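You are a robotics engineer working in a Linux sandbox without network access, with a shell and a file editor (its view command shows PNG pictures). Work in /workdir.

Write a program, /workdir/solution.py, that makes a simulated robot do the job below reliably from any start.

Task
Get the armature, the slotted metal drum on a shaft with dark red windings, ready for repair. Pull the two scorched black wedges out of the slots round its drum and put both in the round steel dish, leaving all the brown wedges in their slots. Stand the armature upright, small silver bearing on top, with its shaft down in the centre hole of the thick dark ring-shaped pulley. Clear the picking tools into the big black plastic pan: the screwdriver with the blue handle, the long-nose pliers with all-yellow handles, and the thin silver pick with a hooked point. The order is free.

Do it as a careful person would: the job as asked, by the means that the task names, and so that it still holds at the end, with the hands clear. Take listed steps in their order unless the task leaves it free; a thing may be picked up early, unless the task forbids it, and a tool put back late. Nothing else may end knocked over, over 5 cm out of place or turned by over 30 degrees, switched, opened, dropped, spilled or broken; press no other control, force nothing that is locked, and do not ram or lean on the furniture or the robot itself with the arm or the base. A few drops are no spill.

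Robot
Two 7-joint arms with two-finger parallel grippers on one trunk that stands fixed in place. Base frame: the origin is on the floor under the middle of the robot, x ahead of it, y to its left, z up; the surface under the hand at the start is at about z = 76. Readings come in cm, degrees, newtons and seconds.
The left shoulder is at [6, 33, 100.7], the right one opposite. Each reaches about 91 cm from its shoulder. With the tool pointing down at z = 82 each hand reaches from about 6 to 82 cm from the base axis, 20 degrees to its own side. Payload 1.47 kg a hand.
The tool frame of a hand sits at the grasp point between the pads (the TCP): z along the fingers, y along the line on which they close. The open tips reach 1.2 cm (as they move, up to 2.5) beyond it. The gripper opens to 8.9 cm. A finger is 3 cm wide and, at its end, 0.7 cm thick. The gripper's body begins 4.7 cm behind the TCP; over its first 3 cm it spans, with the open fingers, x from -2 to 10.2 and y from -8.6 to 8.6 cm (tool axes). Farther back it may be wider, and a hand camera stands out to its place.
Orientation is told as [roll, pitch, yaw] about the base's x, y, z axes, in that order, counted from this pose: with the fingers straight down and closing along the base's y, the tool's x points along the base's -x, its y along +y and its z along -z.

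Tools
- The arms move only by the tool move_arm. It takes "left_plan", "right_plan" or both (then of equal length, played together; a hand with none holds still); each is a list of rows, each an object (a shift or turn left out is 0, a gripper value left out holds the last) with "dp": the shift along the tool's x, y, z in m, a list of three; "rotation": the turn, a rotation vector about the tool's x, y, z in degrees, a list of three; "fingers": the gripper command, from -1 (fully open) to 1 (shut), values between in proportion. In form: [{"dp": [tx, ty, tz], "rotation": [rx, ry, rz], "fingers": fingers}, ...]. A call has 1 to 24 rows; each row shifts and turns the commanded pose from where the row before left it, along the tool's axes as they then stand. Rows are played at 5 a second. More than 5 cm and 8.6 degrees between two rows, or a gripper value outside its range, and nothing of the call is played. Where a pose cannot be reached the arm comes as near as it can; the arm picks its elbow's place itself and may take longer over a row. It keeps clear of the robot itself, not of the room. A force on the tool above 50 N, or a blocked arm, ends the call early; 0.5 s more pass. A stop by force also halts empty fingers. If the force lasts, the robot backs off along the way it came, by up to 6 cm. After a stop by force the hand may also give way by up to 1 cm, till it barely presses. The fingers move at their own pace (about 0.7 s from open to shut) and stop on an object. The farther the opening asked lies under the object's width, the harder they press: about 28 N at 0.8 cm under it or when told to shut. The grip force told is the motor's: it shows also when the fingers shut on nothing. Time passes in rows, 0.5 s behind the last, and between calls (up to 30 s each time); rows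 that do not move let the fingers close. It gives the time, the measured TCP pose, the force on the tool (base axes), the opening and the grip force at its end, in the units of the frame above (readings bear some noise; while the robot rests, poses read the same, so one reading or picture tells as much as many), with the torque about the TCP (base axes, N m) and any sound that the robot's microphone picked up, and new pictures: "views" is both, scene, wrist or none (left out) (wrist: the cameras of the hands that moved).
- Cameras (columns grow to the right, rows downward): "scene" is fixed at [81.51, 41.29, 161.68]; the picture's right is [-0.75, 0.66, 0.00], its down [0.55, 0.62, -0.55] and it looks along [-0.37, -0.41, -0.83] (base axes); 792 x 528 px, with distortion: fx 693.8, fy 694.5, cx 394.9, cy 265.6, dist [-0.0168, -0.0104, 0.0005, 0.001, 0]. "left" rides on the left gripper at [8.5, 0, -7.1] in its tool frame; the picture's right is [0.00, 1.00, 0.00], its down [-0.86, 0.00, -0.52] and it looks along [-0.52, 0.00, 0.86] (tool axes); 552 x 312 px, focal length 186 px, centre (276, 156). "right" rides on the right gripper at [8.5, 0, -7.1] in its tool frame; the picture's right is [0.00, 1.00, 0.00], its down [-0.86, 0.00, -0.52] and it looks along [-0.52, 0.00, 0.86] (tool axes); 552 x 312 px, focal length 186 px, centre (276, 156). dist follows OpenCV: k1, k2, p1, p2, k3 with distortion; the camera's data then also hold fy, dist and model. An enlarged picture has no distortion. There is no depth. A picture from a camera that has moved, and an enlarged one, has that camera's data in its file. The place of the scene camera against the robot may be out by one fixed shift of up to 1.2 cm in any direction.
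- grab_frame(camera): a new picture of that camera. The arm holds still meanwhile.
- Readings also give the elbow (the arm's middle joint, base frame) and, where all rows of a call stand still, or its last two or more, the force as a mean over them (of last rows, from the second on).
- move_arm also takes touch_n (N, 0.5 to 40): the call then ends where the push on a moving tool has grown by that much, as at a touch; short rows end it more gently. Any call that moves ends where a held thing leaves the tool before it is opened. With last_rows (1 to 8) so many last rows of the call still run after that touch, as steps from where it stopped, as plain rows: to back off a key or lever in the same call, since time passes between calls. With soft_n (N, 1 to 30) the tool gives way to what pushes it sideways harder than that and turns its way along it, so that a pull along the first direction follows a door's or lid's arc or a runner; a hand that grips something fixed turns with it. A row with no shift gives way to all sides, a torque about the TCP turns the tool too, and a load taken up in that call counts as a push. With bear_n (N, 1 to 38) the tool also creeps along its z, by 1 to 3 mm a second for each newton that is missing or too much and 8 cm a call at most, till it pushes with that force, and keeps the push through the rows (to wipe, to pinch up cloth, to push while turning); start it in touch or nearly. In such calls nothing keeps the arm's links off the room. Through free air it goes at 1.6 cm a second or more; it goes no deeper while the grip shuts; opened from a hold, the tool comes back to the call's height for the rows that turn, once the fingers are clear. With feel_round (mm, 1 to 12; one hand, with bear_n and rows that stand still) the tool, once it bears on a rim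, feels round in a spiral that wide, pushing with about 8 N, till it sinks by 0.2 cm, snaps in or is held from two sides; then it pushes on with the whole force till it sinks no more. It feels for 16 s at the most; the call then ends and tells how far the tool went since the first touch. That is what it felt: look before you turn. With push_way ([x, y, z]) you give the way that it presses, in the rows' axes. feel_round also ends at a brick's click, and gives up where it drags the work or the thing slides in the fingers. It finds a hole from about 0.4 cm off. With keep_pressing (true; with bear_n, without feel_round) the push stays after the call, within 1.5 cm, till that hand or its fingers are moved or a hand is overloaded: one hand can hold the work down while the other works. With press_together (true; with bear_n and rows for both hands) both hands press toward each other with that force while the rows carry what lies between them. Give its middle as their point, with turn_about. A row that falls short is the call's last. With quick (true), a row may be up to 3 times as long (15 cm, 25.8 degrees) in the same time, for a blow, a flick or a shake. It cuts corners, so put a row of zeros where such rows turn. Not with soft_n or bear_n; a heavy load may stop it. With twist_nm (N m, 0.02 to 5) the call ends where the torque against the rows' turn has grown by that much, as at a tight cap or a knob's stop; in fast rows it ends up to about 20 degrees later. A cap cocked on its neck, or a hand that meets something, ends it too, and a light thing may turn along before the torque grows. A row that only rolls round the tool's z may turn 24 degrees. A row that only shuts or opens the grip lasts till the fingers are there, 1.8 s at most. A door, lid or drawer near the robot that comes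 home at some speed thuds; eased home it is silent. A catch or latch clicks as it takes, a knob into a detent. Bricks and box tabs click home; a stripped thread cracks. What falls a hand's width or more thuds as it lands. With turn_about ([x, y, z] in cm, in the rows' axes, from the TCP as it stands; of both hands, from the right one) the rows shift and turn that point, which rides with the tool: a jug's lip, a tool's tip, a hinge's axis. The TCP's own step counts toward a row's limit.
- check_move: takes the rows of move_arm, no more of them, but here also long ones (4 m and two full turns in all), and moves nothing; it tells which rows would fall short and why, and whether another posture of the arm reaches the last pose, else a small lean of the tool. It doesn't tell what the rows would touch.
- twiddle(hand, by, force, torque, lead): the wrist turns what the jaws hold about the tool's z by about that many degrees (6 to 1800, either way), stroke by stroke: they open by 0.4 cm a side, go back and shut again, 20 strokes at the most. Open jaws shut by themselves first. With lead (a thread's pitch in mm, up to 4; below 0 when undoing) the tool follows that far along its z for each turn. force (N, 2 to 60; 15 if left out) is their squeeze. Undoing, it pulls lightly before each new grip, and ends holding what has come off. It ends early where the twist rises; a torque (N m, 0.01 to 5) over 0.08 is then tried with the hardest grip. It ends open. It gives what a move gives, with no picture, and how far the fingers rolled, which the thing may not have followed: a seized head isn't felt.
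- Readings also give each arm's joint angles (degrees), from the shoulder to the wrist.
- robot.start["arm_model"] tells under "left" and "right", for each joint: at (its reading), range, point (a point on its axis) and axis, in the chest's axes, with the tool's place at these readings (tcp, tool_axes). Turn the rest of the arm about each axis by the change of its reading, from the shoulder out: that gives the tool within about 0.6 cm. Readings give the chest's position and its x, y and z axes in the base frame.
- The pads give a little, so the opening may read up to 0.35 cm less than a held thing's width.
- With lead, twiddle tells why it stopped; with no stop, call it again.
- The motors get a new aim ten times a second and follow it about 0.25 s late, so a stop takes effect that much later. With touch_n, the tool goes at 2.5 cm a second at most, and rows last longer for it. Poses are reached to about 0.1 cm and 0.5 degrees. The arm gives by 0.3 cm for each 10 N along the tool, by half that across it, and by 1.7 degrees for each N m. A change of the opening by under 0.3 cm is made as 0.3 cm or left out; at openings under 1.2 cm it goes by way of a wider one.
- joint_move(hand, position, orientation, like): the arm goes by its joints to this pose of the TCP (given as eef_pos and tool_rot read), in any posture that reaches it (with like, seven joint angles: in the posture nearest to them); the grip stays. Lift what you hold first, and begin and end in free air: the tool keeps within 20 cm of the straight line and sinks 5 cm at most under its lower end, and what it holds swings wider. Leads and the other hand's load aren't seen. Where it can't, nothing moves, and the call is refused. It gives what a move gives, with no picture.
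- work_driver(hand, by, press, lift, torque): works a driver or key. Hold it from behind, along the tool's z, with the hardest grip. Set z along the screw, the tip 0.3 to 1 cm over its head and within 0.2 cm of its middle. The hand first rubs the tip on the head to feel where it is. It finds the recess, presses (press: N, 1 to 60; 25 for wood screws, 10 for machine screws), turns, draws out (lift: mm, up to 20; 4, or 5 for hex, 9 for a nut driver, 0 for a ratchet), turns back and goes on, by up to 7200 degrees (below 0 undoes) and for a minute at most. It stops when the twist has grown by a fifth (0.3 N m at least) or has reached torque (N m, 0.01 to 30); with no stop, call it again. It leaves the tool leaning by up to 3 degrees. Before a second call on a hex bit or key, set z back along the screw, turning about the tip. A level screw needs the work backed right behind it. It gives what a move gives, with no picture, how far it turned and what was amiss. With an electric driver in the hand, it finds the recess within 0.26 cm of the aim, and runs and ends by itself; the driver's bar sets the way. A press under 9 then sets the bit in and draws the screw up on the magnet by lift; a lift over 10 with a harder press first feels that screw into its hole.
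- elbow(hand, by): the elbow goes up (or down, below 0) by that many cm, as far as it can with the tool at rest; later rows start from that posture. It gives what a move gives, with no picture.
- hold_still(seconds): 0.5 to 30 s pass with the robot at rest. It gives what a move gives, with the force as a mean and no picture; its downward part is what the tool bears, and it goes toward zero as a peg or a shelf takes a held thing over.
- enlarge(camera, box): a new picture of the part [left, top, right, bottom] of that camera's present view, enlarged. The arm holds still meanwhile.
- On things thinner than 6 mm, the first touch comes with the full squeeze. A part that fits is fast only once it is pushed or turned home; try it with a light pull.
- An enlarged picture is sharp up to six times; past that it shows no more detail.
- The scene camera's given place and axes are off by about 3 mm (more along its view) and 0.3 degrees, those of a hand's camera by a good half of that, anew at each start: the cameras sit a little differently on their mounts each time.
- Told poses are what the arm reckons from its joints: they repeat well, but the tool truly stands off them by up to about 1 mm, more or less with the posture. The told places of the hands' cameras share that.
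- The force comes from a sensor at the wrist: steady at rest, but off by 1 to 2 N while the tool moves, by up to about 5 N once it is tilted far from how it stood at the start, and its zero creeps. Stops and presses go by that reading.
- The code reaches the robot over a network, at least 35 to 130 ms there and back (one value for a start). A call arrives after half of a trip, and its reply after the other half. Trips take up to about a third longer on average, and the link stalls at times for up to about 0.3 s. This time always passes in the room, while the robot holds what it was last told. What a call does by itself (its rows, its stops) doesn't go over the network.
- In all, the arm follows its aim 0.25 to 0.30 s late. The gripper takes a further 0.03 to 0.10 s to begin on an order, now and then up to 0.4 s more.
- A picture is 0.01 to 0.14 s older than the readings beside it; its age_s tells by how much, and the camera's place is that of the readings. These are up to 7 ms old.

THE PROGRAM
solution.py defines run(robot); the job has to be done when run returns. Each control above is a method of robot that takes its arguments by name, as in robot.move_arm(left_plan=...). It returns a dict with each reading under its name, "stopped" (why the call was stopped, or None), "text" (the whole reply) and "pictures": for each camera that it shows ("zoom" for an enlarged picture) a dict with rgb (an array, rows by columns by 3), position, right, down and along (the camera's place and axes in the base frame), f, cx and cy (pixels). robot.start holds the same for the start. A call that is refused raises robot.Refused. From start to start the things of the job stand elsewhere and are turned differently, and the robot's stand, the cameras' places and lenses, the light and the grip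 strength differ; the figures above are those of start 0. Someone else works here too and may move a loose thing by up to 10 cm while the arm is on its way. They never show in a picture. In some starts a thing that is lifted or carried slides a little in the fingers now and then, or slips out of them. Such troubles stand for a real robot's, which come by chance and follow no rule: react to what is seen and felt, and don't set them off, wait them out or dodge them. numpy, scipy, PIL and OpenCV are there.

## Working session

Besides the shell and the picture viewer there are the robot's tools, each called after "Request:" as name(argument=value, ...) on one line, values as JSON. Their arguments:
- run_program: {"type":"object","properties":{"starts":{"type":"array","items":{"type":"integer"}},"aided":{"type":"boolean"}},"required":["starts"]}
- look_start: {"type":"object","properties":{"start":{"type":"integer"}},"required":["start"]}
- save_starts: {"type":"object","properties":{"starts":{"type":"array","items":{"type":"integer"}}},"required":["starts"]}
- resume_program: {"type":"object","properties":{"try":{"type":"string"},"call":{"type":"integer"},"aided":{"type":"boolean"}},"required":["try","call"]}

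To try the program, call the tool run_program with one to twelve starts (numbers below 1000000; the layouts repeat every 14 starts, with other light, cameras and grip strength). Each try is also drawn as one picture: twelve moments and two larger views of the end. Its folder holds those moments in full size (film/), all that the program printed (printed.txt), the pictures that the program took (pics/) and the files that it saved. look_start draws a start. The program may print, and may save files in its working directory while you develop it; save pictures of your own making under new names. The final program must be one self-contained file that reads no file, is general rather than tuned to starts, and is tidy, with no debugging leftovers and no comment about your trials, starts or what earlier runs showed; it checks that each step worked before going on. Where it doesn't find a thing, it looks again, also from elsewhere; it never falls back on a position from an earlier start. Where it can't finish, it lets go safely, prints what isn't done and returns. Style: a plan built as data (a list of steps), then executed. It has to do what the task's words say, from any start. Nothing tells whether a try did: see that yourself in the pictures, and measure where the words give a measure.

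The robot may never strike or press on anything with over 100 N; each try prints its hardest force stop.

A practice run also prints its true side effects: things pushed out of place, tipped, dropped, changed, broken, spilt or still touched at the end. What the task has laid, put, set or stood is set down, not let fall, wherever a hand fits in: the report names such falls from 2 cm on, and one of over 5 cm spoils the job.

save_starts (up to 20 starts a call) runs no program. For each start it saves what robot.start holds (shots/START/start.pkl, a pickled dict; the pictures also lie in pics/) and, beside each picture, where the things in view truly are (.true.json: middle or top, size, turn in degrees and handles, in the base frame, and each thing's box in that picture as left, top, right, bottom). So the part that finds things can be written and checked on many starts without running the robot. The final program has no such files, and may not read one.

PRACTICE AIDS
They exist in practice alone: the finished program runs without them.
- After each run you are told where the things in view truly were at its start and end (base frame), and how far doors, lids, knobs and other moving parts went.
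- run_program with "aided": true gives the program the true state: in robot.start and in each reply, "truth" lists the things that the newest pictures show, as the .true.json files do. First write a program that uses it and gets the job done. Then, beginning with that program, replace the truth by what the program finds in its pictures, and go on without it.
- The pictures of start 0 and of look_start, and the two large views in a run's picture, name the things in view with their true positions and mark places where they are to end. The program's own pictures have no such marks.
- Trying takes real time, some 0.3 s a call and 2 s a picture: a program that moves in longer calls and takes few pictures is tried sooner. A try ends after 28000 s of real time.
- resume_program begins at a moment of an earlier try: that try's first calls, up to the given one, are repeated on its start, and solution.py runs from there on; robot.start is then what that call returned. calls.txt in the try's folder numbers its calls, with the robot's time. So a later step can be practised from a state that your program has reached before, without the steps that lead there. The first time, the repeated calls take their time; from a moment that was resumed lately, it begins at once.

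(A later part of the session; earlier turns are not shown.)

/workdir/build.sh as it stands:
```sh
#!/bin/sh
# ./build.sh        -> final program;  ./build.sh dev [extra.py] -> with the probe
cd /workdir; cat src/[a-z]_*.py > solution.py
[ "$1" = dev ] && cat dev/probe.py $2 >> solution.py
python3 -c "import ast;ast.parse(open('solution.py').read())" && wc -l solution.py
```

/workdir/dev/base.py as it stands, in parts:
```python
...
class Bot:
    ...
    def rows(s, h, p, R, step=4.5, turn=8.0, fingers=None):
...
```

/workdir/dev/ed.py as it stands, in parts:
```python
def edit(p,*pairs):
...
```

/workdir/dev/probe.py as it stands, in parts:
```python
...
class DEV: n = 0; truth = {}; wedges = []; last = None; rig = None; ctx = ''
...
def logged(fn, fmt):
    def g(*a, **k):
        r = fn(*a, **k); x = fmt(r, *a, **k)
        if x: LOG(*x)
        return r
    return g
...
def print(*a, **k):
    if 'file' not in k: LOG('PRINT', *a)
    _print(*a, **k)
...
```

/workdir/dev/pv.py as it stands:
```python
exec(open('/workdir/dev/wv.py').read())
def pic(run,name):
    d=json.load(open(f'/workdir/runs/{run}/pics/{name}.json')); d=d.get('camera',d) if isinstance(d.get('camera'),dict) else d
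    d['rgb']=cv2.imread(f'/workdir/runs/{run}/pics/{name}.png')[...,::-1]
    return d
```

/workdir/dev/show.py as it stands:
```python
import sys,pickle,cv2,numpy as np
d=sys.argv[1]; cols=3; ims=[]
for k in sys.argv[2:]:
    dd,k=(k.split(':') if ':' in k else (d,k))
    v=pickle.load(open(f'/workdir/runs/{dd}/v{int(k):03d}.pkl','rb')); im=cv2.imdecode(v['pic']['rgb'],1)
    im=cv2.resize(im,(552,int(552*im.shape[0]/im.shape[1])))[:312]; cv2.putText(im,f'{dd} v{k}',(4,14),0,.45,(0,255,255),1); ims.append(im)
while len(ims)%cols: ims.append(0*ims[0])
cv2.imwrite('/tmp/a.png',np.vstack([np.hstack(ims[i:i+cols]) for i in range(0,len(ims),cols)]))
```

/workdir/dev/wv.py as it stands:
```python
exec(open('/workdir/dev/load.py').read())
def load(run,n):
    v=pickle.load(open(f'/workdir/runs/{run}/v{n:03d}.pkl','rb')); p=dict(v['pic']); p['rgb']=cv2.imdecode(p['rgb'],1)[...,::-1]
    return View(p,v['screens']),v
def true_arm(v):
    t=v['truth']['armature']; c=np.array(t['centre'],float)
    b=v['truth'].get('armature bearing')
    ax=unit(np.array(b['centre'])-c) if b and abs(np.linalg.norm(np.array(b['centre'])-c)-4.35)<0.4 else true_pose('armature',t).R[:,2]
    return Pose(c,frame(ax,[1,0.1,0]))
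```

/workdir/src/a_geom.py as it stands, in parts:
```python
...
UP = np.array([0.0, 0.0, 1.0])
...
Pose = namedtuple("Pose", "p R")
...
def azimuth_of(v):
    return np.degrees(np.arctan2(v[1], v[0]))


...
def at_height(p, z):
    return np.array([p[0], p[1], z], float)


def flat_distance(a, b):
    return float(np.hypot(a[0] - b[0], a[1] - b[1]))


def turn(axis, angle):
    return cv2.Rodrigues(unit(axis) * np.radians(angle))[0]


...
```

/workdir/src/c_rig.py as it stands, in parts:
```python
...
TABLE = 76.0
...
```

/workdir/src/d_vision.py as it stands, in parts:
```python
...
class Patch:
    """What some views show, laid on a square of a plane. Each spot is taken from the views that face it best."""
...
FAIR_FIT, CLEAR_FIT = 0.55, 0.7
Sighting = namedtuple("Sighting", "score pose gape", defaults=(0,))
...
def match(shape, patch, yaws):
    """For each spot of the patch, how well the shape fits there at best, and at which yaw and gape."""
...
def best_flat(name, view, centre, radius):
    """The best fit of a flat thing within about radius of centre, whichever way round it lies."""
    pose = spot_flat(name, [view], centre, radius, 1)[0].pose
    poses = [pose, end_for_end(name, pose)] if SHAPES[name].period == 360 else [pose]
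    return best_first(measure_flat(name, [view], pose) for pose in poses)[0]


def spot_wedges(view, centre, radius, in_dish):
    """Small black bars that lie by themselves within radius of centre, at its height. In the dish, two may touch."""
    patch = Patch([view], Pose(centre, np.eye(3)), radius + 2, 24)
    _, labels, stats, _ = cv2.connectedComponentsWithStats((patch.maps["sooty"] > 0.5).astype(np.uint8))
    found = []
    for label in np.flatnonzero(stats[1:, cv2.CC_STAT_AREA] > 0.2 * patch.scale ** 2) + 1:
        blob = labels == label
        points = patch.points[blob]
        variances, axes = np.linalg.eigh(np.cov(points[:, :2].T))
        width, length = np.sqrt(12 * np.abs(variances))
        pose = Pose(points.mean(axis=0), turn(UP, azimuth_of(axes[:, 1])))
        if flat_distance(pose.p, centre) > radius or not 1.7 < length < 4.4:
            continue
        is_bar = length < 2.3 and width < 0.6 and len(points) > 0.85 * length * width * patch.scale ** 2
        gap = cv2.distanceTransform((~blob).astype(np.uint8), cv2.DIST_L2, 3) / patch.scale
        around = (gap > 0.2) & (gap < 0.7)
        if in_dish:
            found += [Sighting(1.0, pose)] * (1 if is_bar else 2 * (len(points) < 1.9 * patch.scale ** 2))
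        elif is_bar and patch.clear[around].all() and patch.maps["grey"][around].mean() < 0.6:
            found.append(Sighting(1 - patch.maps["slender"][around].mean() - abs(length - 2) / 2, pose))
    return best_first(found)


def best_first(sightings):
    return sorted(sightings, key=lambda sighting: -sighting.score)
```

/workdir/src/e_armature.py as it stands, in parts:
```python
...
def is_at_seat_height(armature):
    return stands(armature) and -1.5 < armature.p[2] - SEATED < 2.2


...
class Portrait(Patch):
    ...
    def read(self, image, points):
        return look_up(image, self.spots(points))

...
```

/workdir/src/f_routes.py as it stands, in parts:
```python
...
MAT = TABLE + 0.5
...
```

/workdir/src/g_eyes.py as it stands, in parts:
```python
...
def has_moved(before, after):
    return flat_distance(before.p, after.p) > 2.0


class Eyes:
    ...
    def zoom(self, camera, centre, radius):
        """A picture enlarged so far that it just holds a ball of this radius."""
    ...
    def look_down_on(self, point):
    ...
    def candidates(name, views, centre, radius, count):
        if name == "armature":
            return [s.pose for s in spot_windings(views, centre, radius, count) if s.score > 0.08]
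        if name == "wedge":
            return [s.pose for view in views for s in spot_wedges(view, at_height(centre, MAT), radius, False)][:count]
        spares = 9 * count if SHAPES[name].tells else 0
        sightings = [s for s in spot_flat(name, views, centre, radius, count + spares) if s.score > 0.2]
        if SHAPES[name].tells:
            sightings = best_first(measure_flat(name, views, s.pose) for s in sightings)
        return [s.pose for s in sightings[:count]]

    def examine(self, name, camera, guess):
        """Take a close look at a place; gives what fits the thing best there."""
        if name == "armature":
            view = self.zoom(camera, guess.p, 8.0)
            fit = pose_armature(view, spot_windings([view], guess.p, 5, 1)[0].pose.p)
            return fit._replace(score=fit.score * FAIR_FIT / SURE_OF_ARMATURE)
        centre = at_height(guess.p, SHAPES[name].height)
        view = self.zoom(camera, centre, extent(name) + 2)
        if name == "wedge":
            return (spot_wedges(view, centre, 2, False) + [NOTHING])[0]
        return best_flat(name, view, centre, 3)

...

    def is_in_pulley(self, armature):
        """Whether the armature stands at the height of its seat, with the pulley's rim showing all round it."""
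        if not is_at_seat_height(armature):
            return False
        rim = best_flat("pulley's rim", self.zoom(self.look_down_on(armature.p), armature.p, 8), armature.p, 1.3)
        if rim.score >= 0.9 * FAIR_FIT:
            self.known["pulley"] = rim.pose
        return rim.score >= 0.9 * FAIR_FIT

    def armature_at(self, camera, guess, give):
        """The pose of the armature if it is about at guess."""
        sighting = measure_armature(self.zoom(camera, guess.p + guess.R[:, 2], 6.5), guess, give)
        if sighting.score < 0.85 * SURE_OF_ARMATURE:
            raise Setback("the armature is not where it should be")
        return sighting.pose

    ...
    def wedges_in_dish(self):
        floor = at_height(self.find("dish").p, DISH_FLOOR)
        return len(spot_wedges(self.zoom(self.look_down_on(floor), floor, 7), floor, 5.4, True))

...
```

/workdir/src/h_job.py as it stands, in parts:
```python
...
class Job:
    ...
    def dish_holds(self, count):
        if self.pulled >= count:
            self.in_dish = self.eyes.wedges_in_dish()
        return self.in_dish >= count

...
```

```bash
cd /workdir && python3 - <<'EOF'
import glob,re,collections,ast
import numpy as np
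for name in ('pan','dish','armature','armature_at',"pulley's rim",'pulley','pick','screwdriver'):
  print('--',name)
  for f in sorted(glob.glob('runs/025*/log.txt')):
    t=[];fa=[]
    for l in open(f):
        m=re.match(r"\s+v(\d+) (pulley's rim|\w+) ([-\d.]+) (err|at) (\[.*?\])",l)
        if m and m[2]==name:
            e=np.hypot(*ast.literal_eval(m[5])[:2]) if m[4]=='err' else 0; (t if e<2 else fa).append(float(m[3]))
    print('  ',f.split('/')[1][-3:],t[:16],'false max',max(fa+[0]))
EOF
```

```text
-- pan
   103 [0.88, 0.77, 0.86, 0.82, 0.84, 0.67, 0.84] false max 0.51
   104 [0.97, 0.61, 0.92, 0.51, 0.9, 0.57, 0.93] false max 0
   105 [0.83, 0.67, 0.83, 0.51, 0.8, 0.67, 0.8] false max 0
   106 [0.79, 0.51, 0.82, 0.48, 0.71, 0.59, 0.7, 0.7] false max 0.43
   107 [0.86, 0.82, 0.86, 0.61, 0.83, 0.71, 0.85] false max 0.43
-- dish
   103 [0.82, 0.76, 0.82, 0.64, 0.82, 0.82] false max 0
   104 [0.71, 0.63, 0.7, 0.7, 0.66, 0.7, 0.7, 0.71] false max 0.39
   105 [0.85, 0.82, 0.86, 0.84, 0.86, 0.84] false max 0
   106 [0.85, 0.8, 0.76, 0.86, 0.76, 0.76] false max 0
   107 [0.79, 0.75, 0.79, 0.79, 0.79, 0.8] false max 0
-- armature
   103 [0.58, 0.75, 0.74, 0.76, 0.72] false max 0.33
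   104 [0.57, 0.76, 0.77, 0.73, 0.74] false max 0.33
   105 [0.61, 0.78, 0.78, 0.76, 0.77] false max 0.32
   106 [0.56, 0.75, 0.74, 0.73, 0.73] false max 0.32
   107 [0.56, 0.74, 0.75, 0.73, 0.72] false max 0.33
-- armature_at
   103 [0.57, 0.64, 0.74, 0.44, 0.46, 0.45, 0.51, 0.5] false max 0
   104 [0.6, 0.66, 0.75, 0.41, 0.39, 0.42, 0.49, 0.52] false max 0
   105 [0.6, 0.67, 0.76, 0.45, 0.45, 0.48, 0.5, 0.49] false max 0
   106 [0.55, 0.63, 0.78, 0.43, 0.44, 0.42, 0.51, 0.44] false max 0
   107 [0.57, 0.64, 0.75, 0.4, 0.43, 0.44, 0.49, 0.49] false max 0
-- pulley's rim
   103 [0.7, 0.71, 0.73, 0.74] false max 0
   104 [0.73, 0.73, 0.82, 0.82] false max 0
   105 [0.71, 0.7, 0.75, 0.73] false max 0
   106 [0.84, 0.84, 0.81, 0.84] false max 0
   107 [0.67, 0.68, 0.76, 0.67] false max 0
-- pulley
   103 [0.87, 0.88, 0.77] false max 0
   104 [0.87, 0.87, 0.75] false max 0
   105 [0.88, 0.87, 0.8] false max 0
   106 [0.87, 0.93, 0.8] false max 0
   107 [0.84, 0.84, 0.75] false max 0
-- pick
   103 [0.72, 0.77, 0.8] false max 0
   104 [0.71, 0.67, 0.68, 0.66, 0.77] false max 0.28
   105 [0.7, 0.69, 0.69, 0.68, 0.65, 0.66, 0.8] false max 0.49
   106 [0.67, 0.68, 0.67, 0.71, 0.8] false max 0.35
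   107 [0.71, 0.75, 0.81] false max 0
-- screwdriver
   103 [0.83, 0.85, 0.88] false max 0
   104 [0.77, 0.79, 0.83] false max 0
   105 [0.81, 0.84, 0.88] false max 0
   106 [0.87, 0.88, 0.92] false max 0
   107 [0.83, 0.85, 0.9] false max 0
```

```bash
cd /workdir && ./build.sh dev && cat > dev/margins.py <<'EOF'
import glob,re,ast,sys
import numpy as np
for f in sorted(glob.glob(f'/workdir/runs/{sys.argv[1]}*/log.txt')):
    T={};F={};notes=[]
    for l in open(f):
        m=re.match(r"\s+v(\d+) (pulley's rim|\w+) ([-\d.]+) (err|at) (\[.*?\])",l)
        if m:
            e=np.hypot(*ast.literal_eval(m[5])[:2]) if m[4]=='err' else 0; (T if e<2 else F).setdefault(m[2],[]).append(float(m[3]))
        elif re.match(r'SURVEY|PRINT|  REFUSED|  STOP',l): notes.append(l.strip()[:130].replace('on the way to ',''))
    print(f.split('/')[3],' '.join('%s %.2f/%.2f'%(k[-7:],min(v) if k!='pan' else np.median(v),max(F.get(k,[0]))) for k,v in T.items())); print('    ',' | '.join(notes))
EOF
```

```text
1913 solution.py
```

Request:
run_program(starts=[108,109,110,111,112,113], aided=true)

```text
start 108: the program ran to its end; ended at 620 s after 299 calls; force stops 0; side effects: none; picture: runs/026_start108/film.png
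truly, at the start (base frame, cm): scorched slot wedge middle [69.1, 10.2, 83.7], turned -132.0 degrees; steel parts dish middle [43.1, -28.2, 78.1], turned -20.0 degrees; scorched slot wedge middle [66.6, 12.0, 83.3], turned -132.0 degrees; armature middle [67.7, 10.2, 80.2], turned -132.0 degrees; pulley bore top [80.2, 13.1, 76.8], turned -90.0 degrees; screwdriver middle [72.0, -10.1, 77.8], turned 17.0 degrees; drain pan middle [36.2, 40.8, 78.9], turned -50.0 degrees; long nose pliers middle [74.5, -14.1, 77.0], turned 14.0 degrees; hook pick middle [64.7, 16.9, 76.9], turned -32.0 degrees; compressor shaft middle [62.6, 30.4, 87.8], turned to -0.0 degrees (shut 0.0, open 360.0); socket wrench middle [58.4, 20.0, 76.8], turned 4.0 degrees; compressor middle [63.0, 31.1, 82.0], turned -90.0 degrees; armature bearing middle [65.4, 7.6, 82.9], turned to -0.0 degrees (shut 0.0, open 360.0); cold chisel middle [67.9, 23.4, 77.0], turned 1.0 degrees; slot wedge middle [70.4, 10.2, 82.4], turned -132.0 degrees; slot wedge middle [70.7, 9.3, 81.8], turned -132.0 degrees
truly, at the end (base frame, cm): steel parts dish middle [43.1, -28.2, 78.1], turned -20.0 degrees; armature middle [80.3, 12.9, 82.3], turned 27.0 degrees; screwdriver middle [35.2, 39.8, 77.7], turned 129.0 degrees; drain pan middle [36.1, 40.5, 78.9], turned -51.0 degrees; long nose pliers middle [38.5, 41.1, 76.9], turned -51.0 degrees; hook pick middle [32.8, 38.1, 76.8], turned -50.0 degrees; long nose pliers handle middle [39.2, 42.9, 76.9], turned to 0.0 degrees (shut 0.0, open 32.0)
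truly, parts that move: compressor shaft turns from 0 (shut) to 360 (open) degrees: -0 at the start, -0 to -0 on the way, -0 at the end; armature bearing turns from 0 (shut) to 360 (open) degrees: -0 at the start, -0.6 to 2.6 on the way, 2.6 at the end; long nose pliers handle turns from 0 (shut) to 32 (open) degrees: 0 at the start, 0 to 0 on the way, 0 at the end; puller tip slides from -50 (shut) to 20 (open) mm: -0 at the start, -0 to -0 on the way, -0 at the end; puller right jaw turns from -8 (shut) to 30 (open) degrees: -0 at the start, -0 to -0 on the way, -0 at the end; puller left jaw turns from -8 (shut) to 30 (open) degrees: -0 at the start, -0 to -0 on the way, -0 at the end; pulley bearing turns from 0 (shut) to 360 (open) degrees: -0 at the start, -0 to -0 on the way, -0 at the end
The job is done.

start 109: the program ran to its end; ended at 495 s after 250 calls; force stops 0; side effects: none; picture: runs/026_start109/film.png
truly, at the start (base frame, cm): scorched slot wedge middle [69.1, 0.1, 83.7], turned -132.0 degrees; steel parts dish middle [40.1, -37.0, 78.1], turned 112.0 degrees; scorched slot wedge middle [66.6, 2.0, 83.3], turned -132.0 degrees; armature middle [67.7, 0.2, 80.2], turned -132.0 degrees; pulley bore top [80.2, 3.1, 76.8], turned -90.0 degrees; screwdriver middle [72.0, -20.1, 77.8], turned 17.0 degrees; drain pan middle [35.0, -7.5, 78.9], turned -60.0 degrees; long nose pliers middle [74.5, -24.1, 77.0], turned 14.0 degrees; hook pick middle [64.7, 6.9, 76.9], turned -32.0 degrees; compressor shaft middle [62.6, 20.4, 87.8], turned to -0.0 degrees (shut 0.0, open 360.0); compressor middle [63.0, 21.1, 82.0], turned -90.0 degrees; socket wrench middle [58.4, 10.0, 76.8], turned 4.0 degrees; armature bearing middle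 [65.4, -2.4, 82.9], turned to -0.0 degrees (shut 0.0, open 360.0); cold chisel middle [67.9, 13.3, 77.0], turned 1.0 degrees; slot wedge middle [70.4, 0.2, 82.4], turned -132.0 degrees; 8 mm spanner middle [71.1, 7.4, 76.7], turned 147.0 degrees
truly, at the end (base frame, cm): steel parts dish middle [40.1, -37.0, 78.1], turned 112.0 degrees; armature middle [80.4, 2.6, 82.3], turned 19.0 degrees; screwdriver middle [33.1, -8.3, 77.7], turned -69.0 degrees; drain pan middle [35.1, -7.4, 78.9], turned -59.0 degrees; long nose pliers middle [37.9, -8.0, 76.9], turned -60.0 degrees; hook pick middle [31.4, -9.2, 76.8], turned -62.0 degrees
truly, parts that move: compressor shaft turns from 0 (shut) to 360 (open) degrees: -0 at the start, -0 to -0 on the way, -0 at the end; armature bearing turns from 0 (shut) to 360 (open) degrees: -0 at the start, -0.2 to 10.8 on the way, 10.8 at the end; long nose pliers handle turns from 0 (shut) to 32 (open) degrees: 0 at the start, 0 to 0 on the way, -0 at the end; puller tip slides from -50 (shut) to 20 (open) mm: -0 at the start, -0 to -0 on the way, -0 at the end; puller right jaw turns from -8 (shut) to 30 (open) degrees: -0 at the start, -0 to -0 on the way, -0 at the end; pulley bearing turns from 0 (shut) to 360 (open) degrees: -0 at the start, -0 to -0 on the way, -0 at the end; puller left jaw turns from -8 (shut) to 30 (open) degrees: -0 at the start, -0 to -0 on the way, -0 at the end
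The job is done.

start 110: the program ran to its end; ended at 550 s after 266 calls; force stops 0; side effects: none; picture: runs/026_start110/film.png
truly, at the start (base frame, cm): scorched slot wedge middle [64.1, 0.1, 83.7], turned -132.0 degrees; steel parts dish middle [32.1, -38.9, 78.1], turned 85.0 degrees; scorched slot wedge middle [61.6, 2.0, 83.3], turned -132.0 degrees; armature middle [62.7, 0.2, 80.2], turned -132.0 degrees; pulley bore top [75.2, 3.1, 76.8], turned -90.0 degrees; screwdriver middle [67.0, -20.1, 77.8], turned 17.0 degrees; drain pan middle [33.7, 6.3, 78.9], turned -72.0 degrees; long nose pliers middle [69.5, -24.1, 77.0], turned 14.0 degrees; hook pick middle [59.7, 6.9, 76.9], turned -32.0 degrees; compressor shaft middle [57.6, 20.4, 87.8], turned to -0.0 degrees (shut 0.0, open 360.0); compressor middle [58.0, 21.1, 82.0], turned -90.0 degrees; socket wrench middle [53.4, 10.0, 76.8], turned 4.0 degrees; slot wedge middle [63.3, 2.5, 82.8], turned -132.0 degrees; armature bearing middle [60.4, -2.4, 82.9], turned to -0.0 degrees (shut 0.0, open 360.0); slot wedge middle [64.2, 1.8, 82.9], turned -132.0 degrees; cold chisel middle [62.9, 13.3, 77.0], turned 1.0 degrees
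truly, at the end (base frame, cm): steel parts dish middle [32.1, -38.9, 78.1], turned 85.0 degrees; scorched slot wedge middle [32.7, -41.0, 77.6], turned -87.0 degrees; armature middle [74.5, 3.3, 82.3], turned 32.0 degrees; pulley bore top [75.2, 3.1, 76.8], turned -90.0 degrees; screwdriver middle [31.5, 5.6, 77.7], turned 120.0 degrees; drain pan middle [34.0, 6.4, 78.9], turned -72.0 degrees; long nose pliers middle [36.6, 5.6, 76.9], turned -74.0 degrees; hook pick middle [30.3, 5.5, 76.8], turned -72.0 degrees
truly, parts that move: compressor shaft turns from 0 (shut) to 360 (open) degrees: -0 at the start, -0 to -0 on the way, -0 at the end; armature bearing turns from 0 (shut) to 360 (open) degrees: -0 at the start, -0 to 0.7 on the way, 0.7 at the end; long nose pliers handle turns from 0 (shut) to 32 (open) degrees: 0 at the start, 0 to 0 on the way, -0 at the end; puller tip slides from -50 (shut) to 20 (open) mm: -0 at the start, -0 to -0 on the way, -0 at the end; puller right jaw turns from -8 (shut) to 30 (open) degrees: -0 at the start, -0 to -0 on the way, -0 at the end; pulley bearing turns from 0 (shut) to 360 (open) degrees: -0 at the start, -0 to -0 on the way, 0 at the end; puller screw turns from 0 (shut) to 360 (open) degrees: -0 at the start, -0 to -0 on the way, -0 at the end
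The job is done.

start 111: the program ran to its end; ended at 592 s after 295 calls; force stops 0; side effects: none; picture: runs/026_start111/film.png
truly, at the start (base frame, cm): scorched slot wedge middle [64.1, 5.1, 83.7], turned -132.0 degrees; steel parts dish middle [42.2, -38.0, 78.1], turned -90.0 degrees; scorched slot wedge middle [61.6, 7.0, 83.3], turned -132.0 degrees; armature middle [62.7, 5.2, 80.2], turned -132.0 degrees; pulley bore top [75.2, 8.1, 76.8], turned -90.0 degrees; screwdriver middle [67.0, -15.1, 77.8], turned 17.0 degrees; drain pan middle [33.1, 28.7, 78.9], turned -75.0 degrees; long nose pliers middle [69.5, -19.1, 77.0], turned 14.0 degrees; hook pick middle [59.7, 11.9, 76.9], turned -32.0 degrees; compressor shaft middle [57.6, 25.4, 87.8], turned to -0.0 degrees (shut 0.0, open 360.0); armature bearing middle [60.4, 2.6, 82.9], turned to -0.0 degrees (shut 0.0, open 360.0); socket wrench middle [53.4, 15.0, 76.8], turned 4.0 degrees; compressor middle [58.0, 26.1, 82.0], turned -90.0 degrees; wire scrap middle [54.5, 3.4, 76.6], turned -82.0 degrees; slot wedge middle [64.2, 6.8, 82.9], turned -132.0 degrees; extension bar middle [61.4, -0.6, 77.0], turned -164.0 degrees
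truly, at the end (base frame, cm): steel parts dish middle [42.2, -38.0, 78.1], turned -90.0 degrees; armature middle [75.2, 7.8, 82.3], turned 28.0 degrees; screwdriver middle [31.1, 28.2, 77.7], turned 112.0 degrees; drain pan middle [33.2, 28.8, 78.9], turned -74.0 degrees; long nose pliers middle [35.9, 27.8, 76.9], turned -75.0 degrees; hook pick middle [29.4, 27.7, 76.8], turned -74.0 degrees
truly, parts that move: compressor shaft turns from 0 (shut) to 360 (open) degrees: -0 at the start, -0 to -0 on the way, -0 at the end; armature bearing turns from 0 (shut) to 360 (open) degrees: -0 at the start, -1.3 to 1.9 on the way, 1.1 at the end; long nose pliers handle turns from 0 (shut) to 32 (open) degrees: 0 at the start, 0 to 0 on the way, 0 at the end; puller tip slides from -50 (shut) to 20 (open) mm: -0 at the start, -0 to -0 on the way, -0 at the end; puller right jaw turns from -8 (shut) to 30 (open) degrees: -0 at the start, -0 to -0 on the way, -0 at the end; pulley bearing turns from 0 (shut) to 360 (open) degrees: -0 at the start, -0 to -0 on the way, 0 at the end; puller left jaw turns from -8 (shut) to 30 (open) degrees: -0 at the start, -0 to -0 on the way, -0 at the end; puller screw turns from 0 (shut) to 360 (open) degrees: -0 at the start, -0 to -0 on the way, -0 at the end
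Setback on the way to 'the pliers lie in the pan': the pliers slipped out of the fingers.
The job is done.

start 112: the program ran to its end; ended at 422 s after 209 calls; force stops 0; side effects: none; picture: runs/026_start112/film.png
truly, at the start (base frame, cm): scorched slot wedge middle [64.1, 5.2, 83.7], turned -132.0 degrees; steel parts dish middle [32.8, -11.6, 78.1], turned 37.0 degrees; scorched slot wedge middle [61.6, 7.0, 83.3], turned -132.0 degrees; armature middle [62.7, 5.2, 80.2], turned -132.0 degrees; pulley bore top [75.2, 8.1, 76.8], turned -90.0 degrees; screwdriver middle [67.0, -15.1, 77.8], turned 17.0 degrees; drain pan middle [28.6, 16.3, 78.9], turned -176.0 degrees; long nose pliers middle [69.5, -19.1, 77.0], turned 14.0 degrees; hook pick middle [59.7, 11.9, 76.9], turned -32.0 degrees; compressor shaft middle [57.6, 25.4, 87.8], turned to -0.0 degrees (shut 0.0, open 360.0); compressor middle [58.0, 26.1, 82.0], turned -90.0 degrees; socket wrench middle [53.4, 15.0, 76.8], turned 4.0 degrees; cold chisel middle [62.9, 18.4, 77.0], turned 1.0 degrees; armature bearing middle [60.4, 2.6, 82.9], turned to -0.0 degrees (shut 0.0, open 360.0); wire scrap middle [54.5, 3.4, 76.6], turned -82.0 degrees; 8 mm spanner middle [66.1, 12.4, 76.7], turned 147.0 degrees
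truly, at the end (base frame, cm): scorched slot wedge middle [71.8, 7.8, 83.7], turned 26.0 degrees; steel parts dish middle [32.8, -11.6, 78.1], turned 37.0 degrees; armature middle [75.2, 8.3, 82.3], turned 26.0 degrees; screwdriver middle [28.4, 17.7, 77.7], turned 6.0 degrees; drain pan middle [28.7, 16.2, 78.9], turned -177.0 degrees; long nose pliers middle [30.6, 12.6, 76.9], turned 0.0 degrees; hook pick middle [28.9, 20.9, 76.8], turned 3.0 degrees
truly, parts that move: compressor shaft turns from 0 (shut) to 360 (open) degrees: -0 at the start, -0 to -0 on the way, -0 at the end; armature bearing turns from 0 (shut) to 360 (open) degrees: -0 at the start, -0.1 to 3.6 on the way, 2.8 at the end; long nose pliers handle turns from 0 (shut) to 32 (open) degrees: 0 at the start, 0 to 0 on the way, 0 at the end; puller tip slides from -50 (shut) to 20 (open) mm: -0 at the start, -0 to -0 on the way, -0 at the end; puller right jaw turns from -8 (shut) to 30 (open) degrees: -0 at the start, -0 to -0 on the way, -0 at the end; pulley bearing turns from 0 (shut) to 360 (open) degrees: -0 at the start, -0 to -0 on the way, -0 at the end; puller screw turns from 0 (shut) to 360 (open) degrees: -0 at the start, -0 to -0 on the way, -0 at the end; puller left jaw turns from -8 (shut) to 30 (open) degrees: -0 at the start, -0 to -0 on the way, -0 at the end
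The job is done.

start 113: the program ran to its end; ended at 520 s after 261 calls; force stops 0; side effects: none; picture: runs/026_start113/film.png
truly, at the start (base frame, cm): scorched slot wedge middle [64.1, 0.1, 83.7], turned -132.0 degrees; steel parts dish middle [31.1, -40.3, 78.1], turned -18.0 degrees; scorched slot wedge middle [61.6, 2.0, 83.3], turned -132.0 degrees; armature middle [62.7, 0.2, 80.2], turned -132.0 degrees; pulley bore top [75.2, 3.1, 76.8], turned -90.0 degrees; screwdriver middle [67.0, -20.1, 77.8], turned 17.0 degrees; drain pan middle [30.7, -9.6, 78.9], turned -2.0 degrees; long nose pliers middle [69.5, -24.1, 77.0], turned 14.0 degrees; hook pick middle [59.7, 6.9, 76.9], turned -32.0 degrees; compressor shaft middle [57.6, 20.4, 87.8], turned to -0.0 degrees (shut 0.0, open 360.0); socket wrench middle [53.4, 10.0, 76.8], turned 4.0 degrees; compressor middle [58.0, 21.1, 82.0], turned -90.0 degrees; armature bearing middle [60.4, -2.4, 82.9], turned to -0.0 degrees (shut 0.0, open 360.0); wire scrap middle [54.5, -1.6, 76.6], turned -82.0 degrees; cold chisel middle [62.9, 13.3, 77.0], turned 1.0 degrees; extension bar middle [61.4, -5.6, 77.0], turned -164.0 degrees
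truly, at the end (base frame, cm): steel parts dish middle [31.1, -40.3, 78.1], turned -18.0 degrees; armature middle [75.4, 2.9, 82.3], turned 30.0 degrees; screwdriver middle [30.9, -7.7, 77.7], turned -180.0 degrees; drain pan middle [30.8, -9.1, 78.9], turned -1.0 degrees; long nose pliers middle [32.1, -13.0, 76.9], turned -2.0 degrees; hook pick middle [30.9, -4.4, 76.8], turned -1.0 degrees
truly, parts that move: compressor shaft turns from 0 (shut) to 360 (open) degrees: -0 at the start, -0 to -0 on the way, -0 at the end; armature bearing turns from 0 (shut) to 360 (open) degrees: -0 at the start, -0.1 to 3.3 on the way, 3.3 at the end; long nose pliers handle turns from 0 (shut) to 32 (open) degrees: 0 at the start, 0 to 0 on the way, 0 at the end; puller tip slides from -50 (shut) to 20 (open) mm: -0 at the start, -0 to -0 on the way, -0 at the end; puller right jaw turns from -8 (shut) to 30 (open) degrees: -0 at the start, -0 to -0 on the way, -0 at the end; pulley bearing turns from 0 (shut) to 360 (open) degrees: -0 at the start, -0 to -0 on the way, -0 at the end; puller left jaw turns from -8 (shut) to 30 (open) degrees: -0 at the start, -0 to -0 on the way, -0 at the end; puller screw turns from 0 (shut) to 360 (open) degrees: -0 at the start, -0 to -0 on the way, -0 at the end
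The job is done.
```

```bash
cd /workdir; python3 dev/margins.py 026; grep -E "wedges|signs|ROUTE pull|clasp|lower" runs/026_start112/log.txt | cut -c1-170 | head -20; python3 dev/show.py 026_start112 $(grep -E " wedges " runs/026_start112/log.txt | sed 's/ *v\([0-9]*\).*/\1/' | head -3)
```

```text
026_start108 rmature 0.56/0.33 ture_at 0.42/0.00 pulley 0.85/0.00 y's rim 0.75/0.00 dish 0.80/0.00 pick 0.68/0.47 pan 0.89/0.55 wdriver 0.85/0.00 pliers 0.80/0.00
     SURVEY 0 | SURVEY 0 | PRINT The job is done.
026_start109 rmature 0.55/0.32 ture_at 0.43/0.00 pulley 0.75/0.00 y's rim 0.61/0.00 dish 0.80/0.00 pick 0.71/0.00 pan 0.85/0.51 wdriver 0.85/0.00 pliers 0.84/0.00
     SURVEY 0 | SURVEY 0 | PRINT The job is done.
026_start110 rmature 0.57/0.33 ture_at 0.39/0.00 pulley 0.82/0.00 y's rim 0.57/0.00 dish 0.78/0.00 pick 0.71/0.42 pan 0.91/0.00 wdriver 0.89/0.00 pliers 0.84/0.00
     SURVEY 0 | SURVEY 0 | PRINT The job is done.
026_start111 rmature 0.58/0.32 ture_at 0.41/0.00 pulley 0.85/0.00 y's rim 0.79/0.00 dish 0.78/0.00 pick 0.66/0.46 pan 0.91/0.57 wdriver 0.84/0.00 pliers 0.84/0.00
     SURVEY 0 | SURVEY 0 | REFUSED joint_move was refused: it found no way there; nothing moved | STOP stopped in row 22 (right hand): the held thing left the tool; the commanded pose is now th | PRINT Setback 'the pliers lie in the pan': the pliers slipped out of the fingers. | REFUSED joint_move was refused: it found no way there; nothing moved | PRINT The job is done.
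026_start112 rmature 0.55/0.32 ture_at 0.40/0.00 pulley 0.84/0.00 y's rim 0.77/0.00 dish 0.78/0.00 pick 0.72/0.00 pan 0.77/0.00 wdriver 0.85/0.00 pliers 0.78/0.00
     SURVEY 0 | SURVEY 0 | PRINT The job is done.
026_start113 rmature 0.53/0.33 ture_at 0.39/0.00 pulley 0.86/0.00 y's rim 0.52/0.00 dish 0.79/0.00 pick 0.68/0.19 pan 0.77/0.00 wdriver 0.81/0.00 pliers 0.79/0.00
     SURVEY 0 | SURVEY 0 | PRINT The job is done.
  signs -34:0.15 -16:0.73 2:0.00 20:0.01 37:1.00 true [-17, 35]
  clasp left 7.56 N 27.6
  lower armature high by 0.01
  signs -34:0.12 -15:0.19 2:0.86 19:0.11 38:0.13 true [-50, 2]
ROUTE pull right (45, 0) t 146
  clasp left 2.29 N 28.0
  signs -36:0.43 -19:0.18 1:0.86 18:0.10 36:0.42 true [-53, 0]
  clasp right 0.16 N 24.0
  lower wedge high by 0.6
  v33 wedges (1.0, [33.2, -13.2]) (1.0, [33.2, -13.2]) true [[71.8, 7.8, 83.7], [33.2, -13.4, 77.6]]
  clasp right 0.88 N 27.8
  lower pick high by 0.44
  clasp right 2.59 N 27.4
  lower screwdriver high by 0.11
  clasp right 3.92 N 27.7
  lower pliers high by 0.09
```

View /tmp/a.png

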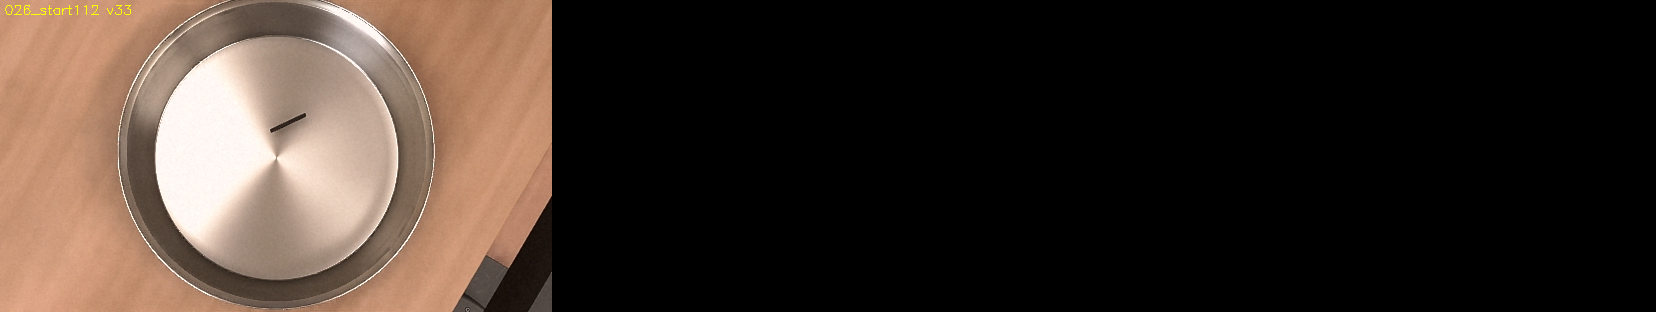

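```bash
cd /workdir && grep -H "rim" runs/026_start1{09,10,13}/log.txt | cut -c10-90; cat > /tmp/p7.py <<'EOF'
exec(open('/workdir/dev/pv.py').read())
import re
items=[]
for f in sorted(glob.glob('/workdir/runs/0*/log.txt')):
    run=f.split('/')[3]
    if int(run[:3])<13: continue
    for n in sorted({int(m[1]) for m in re.finditer(r'v(\d+) wedges',open(f).read())}):
        v=pickle.load(open(f'/workdir/runs/{run}/v{n:03d}.pkl','rb'))
        if not any('wedges_in_dish' in c for c in v['ctx']): continue
        c=np.array(v['truth']['steel parts dish']['centre'])
        items.append((run,n,at_height(c,TABLE+1.4),sum(flat_distance(w['centre'],c)<6.5 for w in v['wedges'])))
pickle.dump(items,open('/tmp/dish_items.pkl','wb')); print(len(items))
EOF
python3 /tmp/p7.py; cat > /tmp/p8.py <<'EOF'
exec(open('/workdir/dev/pv.py').read())
items=pickle.load(open('/tmp/dish_items.pkl','rb')); rows=[]
for run,n,c,k in items:
    view,v=load(run,n); patch=Patch([view],Pose(c,np.eye(3)),7.4,24); got=len(spot_wedges(view,c,5.4,True))
    light=patch.maps['light']; r=np.linalg.norm(patch.points-c,axis=-1)
    floor=np.median(light[r<5]); out=[]
    for thr in (None,):
        mask=patch.maps['sooty']>.5
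        _,labels,stats,_=cv2.connectedComponentsWithStats(mask.astype(np.uint8))
        for label in np.flatnonzero(stats[1:,4]>.2*24**2)+1:
            blob=labels==label
            if flat_distance(patch.points[blob].mean(0),c)>5.4: continue
            dark=np.percentile(light[blob],15); core=blob&(light<dark+.5*(floor-dark))
            p=patch.points[core]; w,l=np.sqrt(12*np.abs(np.linalg.eigvalsh(np.cov(p[:,:2].T))))
            rows.append((blob.sum()/576,core.sum()/576,l,w,floor-dark,run,n,k,got))
    if got!=k: print('MISCOUNT',run,n,k,got)
a=np.array([r[:5] for r in rows]); print(len(a)); print(np.percentile(a,[0,2,10,50,90,98,100],axis=0).round(2))
for r in rows:
    if not(1.8<r[2]<2.3) or r[3]>.5 or r[4]<.9: print(np.round(r[:5],2),r[5:])
EOF
python3 /tmp/p8.py
```

```text
start109/log.txt:  v18 pulley's rim 0.63 at [79.91, 3.12, 80.1]
start109/log.txt:  v20 pulley's rim 0.61 at [79.99, 3.13, 80.1]
start109/log.txt:  v34 pulley's rim 0.61 at [79.96, 3.13, 80.1]
start109/log.txt:  v64 pulley's rim 0.62 at [79.92, 3.07, 80.1]
start110/log.txt:  v19 pulley's rim 0.77 at [74.96, 2.88, 80.1]
start110/log.txt:  v21 pulley's rim 0.76 at [74.94, 2.88, 80.1]
start110/log.txt:  v35 pulley's rim 0.76 at [74.97, 2.89, 80.1]
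start110/log.txt:  v69 pulley's rim 0.57 at [75.38, 3.12, 80.1]
start113/log.txt:  v18 pulley's rim 0.79 at [75.18, 3.19, 80.1]
start113/log.txt:  v20 pulley's rim 0.8 at [75.19, 3.17, 80.1]
start113/log.txt:  v34 pulley's rim 0.78 at [75.25, 3.18, 80.1]
start113/log.txt:  v67 pulley's rim 0.52 at [75.31, 3.16, 80.1]
104
MISCOUNT 020_start85 58 2 3
MISCOUNT 026_start112 33 1 2
126
[[ 0.23  0.19  1.77  0.1   0.75]
 [ 0.24  0.2   1.85  0.1   0.9 ]
 [ 0.31  0.22  1.88  0.12  1.15]
 [ 0.39  0.27  1.98  0.14  1.47]
 [ 2.32  2.3  13.25  4.52  1.7 ]
 [ 4.63  4.63 13.98  5.24  1.86]
 [ 9.12  9.12 14.03  7.01  1.95]]
[ 2.47  2.47 12.78  4.34  1.57] ('013_start10', 32, 1, 1)
[ 2.26  2.26 13.45  4.37  1.57] ('013_start3', 28, 1, 1)
[ 2.18  2.18 13.52  4.29  1.56] ('013_start3', 38, 2, 2)
[ 1.89  1.89 12.76  3.73  1.67] ('014_start21', 97, 0, 0)
[ 1.9   1.9  12.54  3.7   1.64] ('014_start21', 126, 1, 1)
[ 2.68  2.68 12.56  4.36  1.59] ('014_start24', 36, 0, 0)
[ 2.73  2.73 13.11  4.77  1.59] ('014_start24', 42, 1, 1)
[ 2.76  2.76 13.29  4.87  1.59] ('014_start24', 54, 2, 2)
[ 2.7   2.7  12.47  4.41  1.63] ('017_start24', 38, 0, 0)
[ 2.77  2.77 12.86  4.62  1.6 ] ('017_start24', 45, 1, 1)
[ 2.55  2.55 13.21  4.54  1.6 ] ('017_start24', 59, 2, 2)
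[1.13 0.91 2.44 0.82 1.73] ('017_start39', 86, 2, 2)
[ 1.69  1.69 12.06  3.46  1.54] ('017_start62', 35, 0, 0)
[ 1.66  1.66 11.9   3.31  1.54] ('017_start62', 53, 0, 0)
[ 8.11  8.11 12.23  5.66  1.24] ('017_start62', 71, 0, 0)
[ 1.84  1.77 13.7   4.59  1.47] ('017_start62', 79, 0, 0)
[ 1.67  1.67 13.    3.91  1.5 ] ('017_start62', 232, 0, 0)
[ 9.12  9.12 12.57  7.01  1.22] ('017_start62', 268, 0, 0)
[ 6.48  6.48 13.1   5.62  1.26] ('017_start62', 285, 0, 0)
[ 2.15  2.15 12.77  3.89  1.69] ('017_start77', 38, 0, 0)
[ 2.07  2.07 12.42  3.69  1.7 ] ('017_start77', 43, 0, 0)
[ 2.02  2.02 13.31  4.19  1.69] ('017_start77', 48, 0, 0)
[ 2.03  2.03 12.75  3.83  1.7 ] ('017_start77', 53, 0, 0)
[ 2.    2.   12.88  3.92  1.66] ('017_start77', 58, 0, 0)
[ 2.01  2.01 12.54  3.62  1.64] ('017_start77', 235, 0, 0)
[ 2.07  2.07 13.63  4.49  1.69] ('017_start77', 242, 0, 0)
[ 2.06  2.06 12.79  3.92  1.7 ] ('017_start77', 249, 0, 0)
[ 2.13  2.13 13.45  4.49  1.7 ] ('017_start77', 256, 0, 0)
[ 2.12  2.12 12.57  3.82  1.7 ] ('017_start77', 263, 0, 0)
[ 2.09  2.09 13.3   4.19  1.65] ('017_start77', 268, 0, 0)
[ 1.99  1.9  14.03  4.61  1.49] ('020_start62', 31, 0, 0)
[ 1.82  1.73 14.01  4.7   1.49] ('020_start62', 58, 0, 0)
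[ 1.93  1.87 13.95  4.66  1.48] ('020_start62', 85, 0, 0)
[ 1.88  1.79 14.03  4.78  1.48] ('020_start62', 124, 0, 0)
[ 2.04  2.04 12.95  3.94  1.66] ('020_start77', 30, 0, 0)
[ 2.19  2.19 12.89  3.97  1.7 ] ('020_start77', 40, 0, 0)
[ 2.1   2.1  12.59  3.81  1.72] ('020_start77', 45, 0, 0)
[ 2.05  2.05 12.99  3.92  1.65] ('020_start77', 50, 0, 0)
[ 2.    2.   12.6   3.73  1.71] ('020_start77', 55, 0, 0)
[ 2.15  2.15 12.6   3.86  1.69] ('020_start77', 60, 0, 0)
[ 2.18  2.18 12.89  3.95  1.7 ] ('020_start77', 65, 0, 0)
[ 2.11  2.11 13.03  3.99  1.68] ('020_start77', 72, 0, 0)
[ 2.43  2.42 12.9   4.31  1.44] ('020_start85', 35, 0, 0)
[ 2.31  2.29 13.09  4.42  1.46] ('020_start85', 40, 0, 0)
[ 2.35  2.33 13.03  4.37  1.46] ('020_start85', 47, 1, 1)
[ 2.33  2.31 13.35  4.55  1.47] ('020_start85', 58, 2, 3)
[0.23 0.2  1.98 0.1  0.87] ('025_start103', 63, 2, 2)
[ 1.56  1.56 12.49  3.67  1.49] ('025_start104', 90, 2, 2)
[ 2.11  2.11 12.    3.58  1.64] ('025_start105', 33, 1, 1)
[0.24 0.2  1.99 0.11 0.76] ('026_start109', 43, 2, 2)
[0.23 0.2  1.91 0.11 0.75] ('026_start109', 62, 2, 2)
[0.33 0.2  1.77 0.13 1.24] ('026_start113', 43, 2, 2)
```

```bash
cd /workdir && python3 - <<'EOF'
import sys; sys.path.insert(0,'/workdir/dev')
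from ed import edit
edit('d_vision.py',
 (('def spot_wedges(','def best_first('),'''def sooty_blobs(patch):
    """A mask for each small black thing on the patch."""
    _, labels, stats, _ = cv2.connectedComponentsWithStats((patch.maps["sooty"] > 0.5).astype(np.uint8))
    return [labels == k for k in np.flatnonzero(stats[1:, cv2.CC_STAT_AREA] > 0.15 * patch.scale ** 2) + 1]


def bar_like(patch, blob):
    """The pose, length and width of the bar that is most like a blob, and the blob's area."""
    points = patch.points[blob]
    variances, axes = np.linalg.eigh(np.cov(points[:, :2].T))
    width, length = np.sqrt(12 * np.abs(variances))
    return Pose(points.mean(axis=0), turn(UP, azimuth_of(axes[:, 1]))), length, width, len(points) / patch.scale ** 2


def spot_wedges(view, centre, radius):
    """Small black bars that lie by themselves within radius of centre, at its height."""
    patch, found = Patch([view], Pose(centre, np.eye(3)), radius + 2, 24), []
    for blob in sooty_blobs(patch):
        pose, length, width, area = bar_like(patch, blob)
        is_bar = 1.7 < length < 2.3 and width < 0.6 and area > max(0.2, 0.85 * length * width)
        if is_bar and flat_distance(pose.p, centre) < radius:
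            gap = cv2.distanceTransform((~blob).astype(np.uint8), cv2.DIST_L2, 3) / patch.scale
            around = (gap > 0.2) & (gap < 0.7)
            if patch.clear[around].all() and patch.maps["grey"][around].mean() < 0.6:
                found.append(Sighting(1 - patch.maps["slender"][around].mean() - abs(length - 2) / 2, pose))
    return best_first(found)


def count_wedges(view, centre, radius):
    """How many wedges lie on a bright floor within radius of centre. Two may touch; their shadows are left out."""
    patch, count = Patch([view], Pose(centre, np.eye(3)), radius + 2, 24), 0
    light = patch.maps["light"]
    floor = np.median(light[np.linalg.norm(patch.points - centre, axis=-1) < radius])
    for blob in sooty_blobs(patch):
        darkest = np.percentile(light[blob], 15)
        if darkest < floor - 0.5:
            pose, length, width, area = bar_like(patch, blob & (light < (darkest + floor) / 2))
            if flat_distance(pose.p, centre) < radius and 1.5 < length < 4.4 and area < 1.9:
                count += 2 if area > 0.4 and (length > 2.4 or width > 0.65) else 1
    return count


'''))
edit('g_eyes.py',
 ('at_height(centre, MAT), radius, False)','at_height(centre, MAT), radius)'),
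 ('spot_wedges(view, centre, 2, False)','spot_wedges(view, centre, 2)'),
 ('return len(spot_wedges(self.zoom(self.look_down_on(floor), floor, 7), floor, 5.4, True))','return count_wedges(self.zoom(self.look_down_on(floor), floor, 7), floor, 5.4)'),
 (('    def is_in_pulley(','    def armature_at('),'''    def is_in_pulley(self, armature):
        """Whether the armature stands at the height of its seat, in the middle of the pulley."""
        if not is_at_seat_height(armature):
            return False
        rim = best_flat("pulley's rim", self.zoom(self.look_down_on(armature.p), armature.p, 8), armature.p, 1.3)
        if rim.score >= 0.85 * FAIR_FIT:
            self.known["pulley"] = rim.pose
        return "pulley" in self.known and not has_moved(self.known["pulley"], armature)

'''))
edit('h_job.py',('self.in_dish = self.eyes.wedges_in_dish()','self.in_dish = min(self.pulled, self.eyes.wedges_in_dish())'))
EOF
cat >> dev/probe.py <<'EOF'
count_wedges = logged(count_wedges, lambda r, *a: ['  v%d' % DEV.n, 'wedges', 'count', r, 'true', [w['centre'] for w in DEV.wedges]])
EOF
cat > /tmp/p8.py <<'EOF'
exec(open('/workdir/dev/pv.py').read())
items=pickle.load(open('/tmp/dish_items.pkl','rb'))
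for run,n,c,k in items:
    view,v=load(run,n); got=count_wedges(view,c,5.4)
    if got!=k: print('MISCOUNT',run,n,k,got)
print(len(items),'checked')
EOF
python3 /tmp/p8.py; ./build.sh dev; awk 'length>120{print FILENAME":"FNR": "$0}' src/*.py
```

```text
104 checked
1933 solution.py
```

```bash
cd /workdir && python3 - <<'EOF'
s=open('dev/margins.py').read()
s=s.replace("        elif re.match(r'SURVEY|","        elif ' wedges count' in l: last=l.strip()\n        elif re.match(r'SURVEY|").replace("T={};F={};notes=[]","T={};F={};notes=[];last=''").replace("' | '.join(notes))","' | '.join(n for n in notes if n not in ('SURVEY 0','PRINT The job is done.')),'S0x%d'%notes.count('SURVEY 0'),last)")
open('dev/margins.py','w').write(s)
EOF
```

```text
(no output)
```

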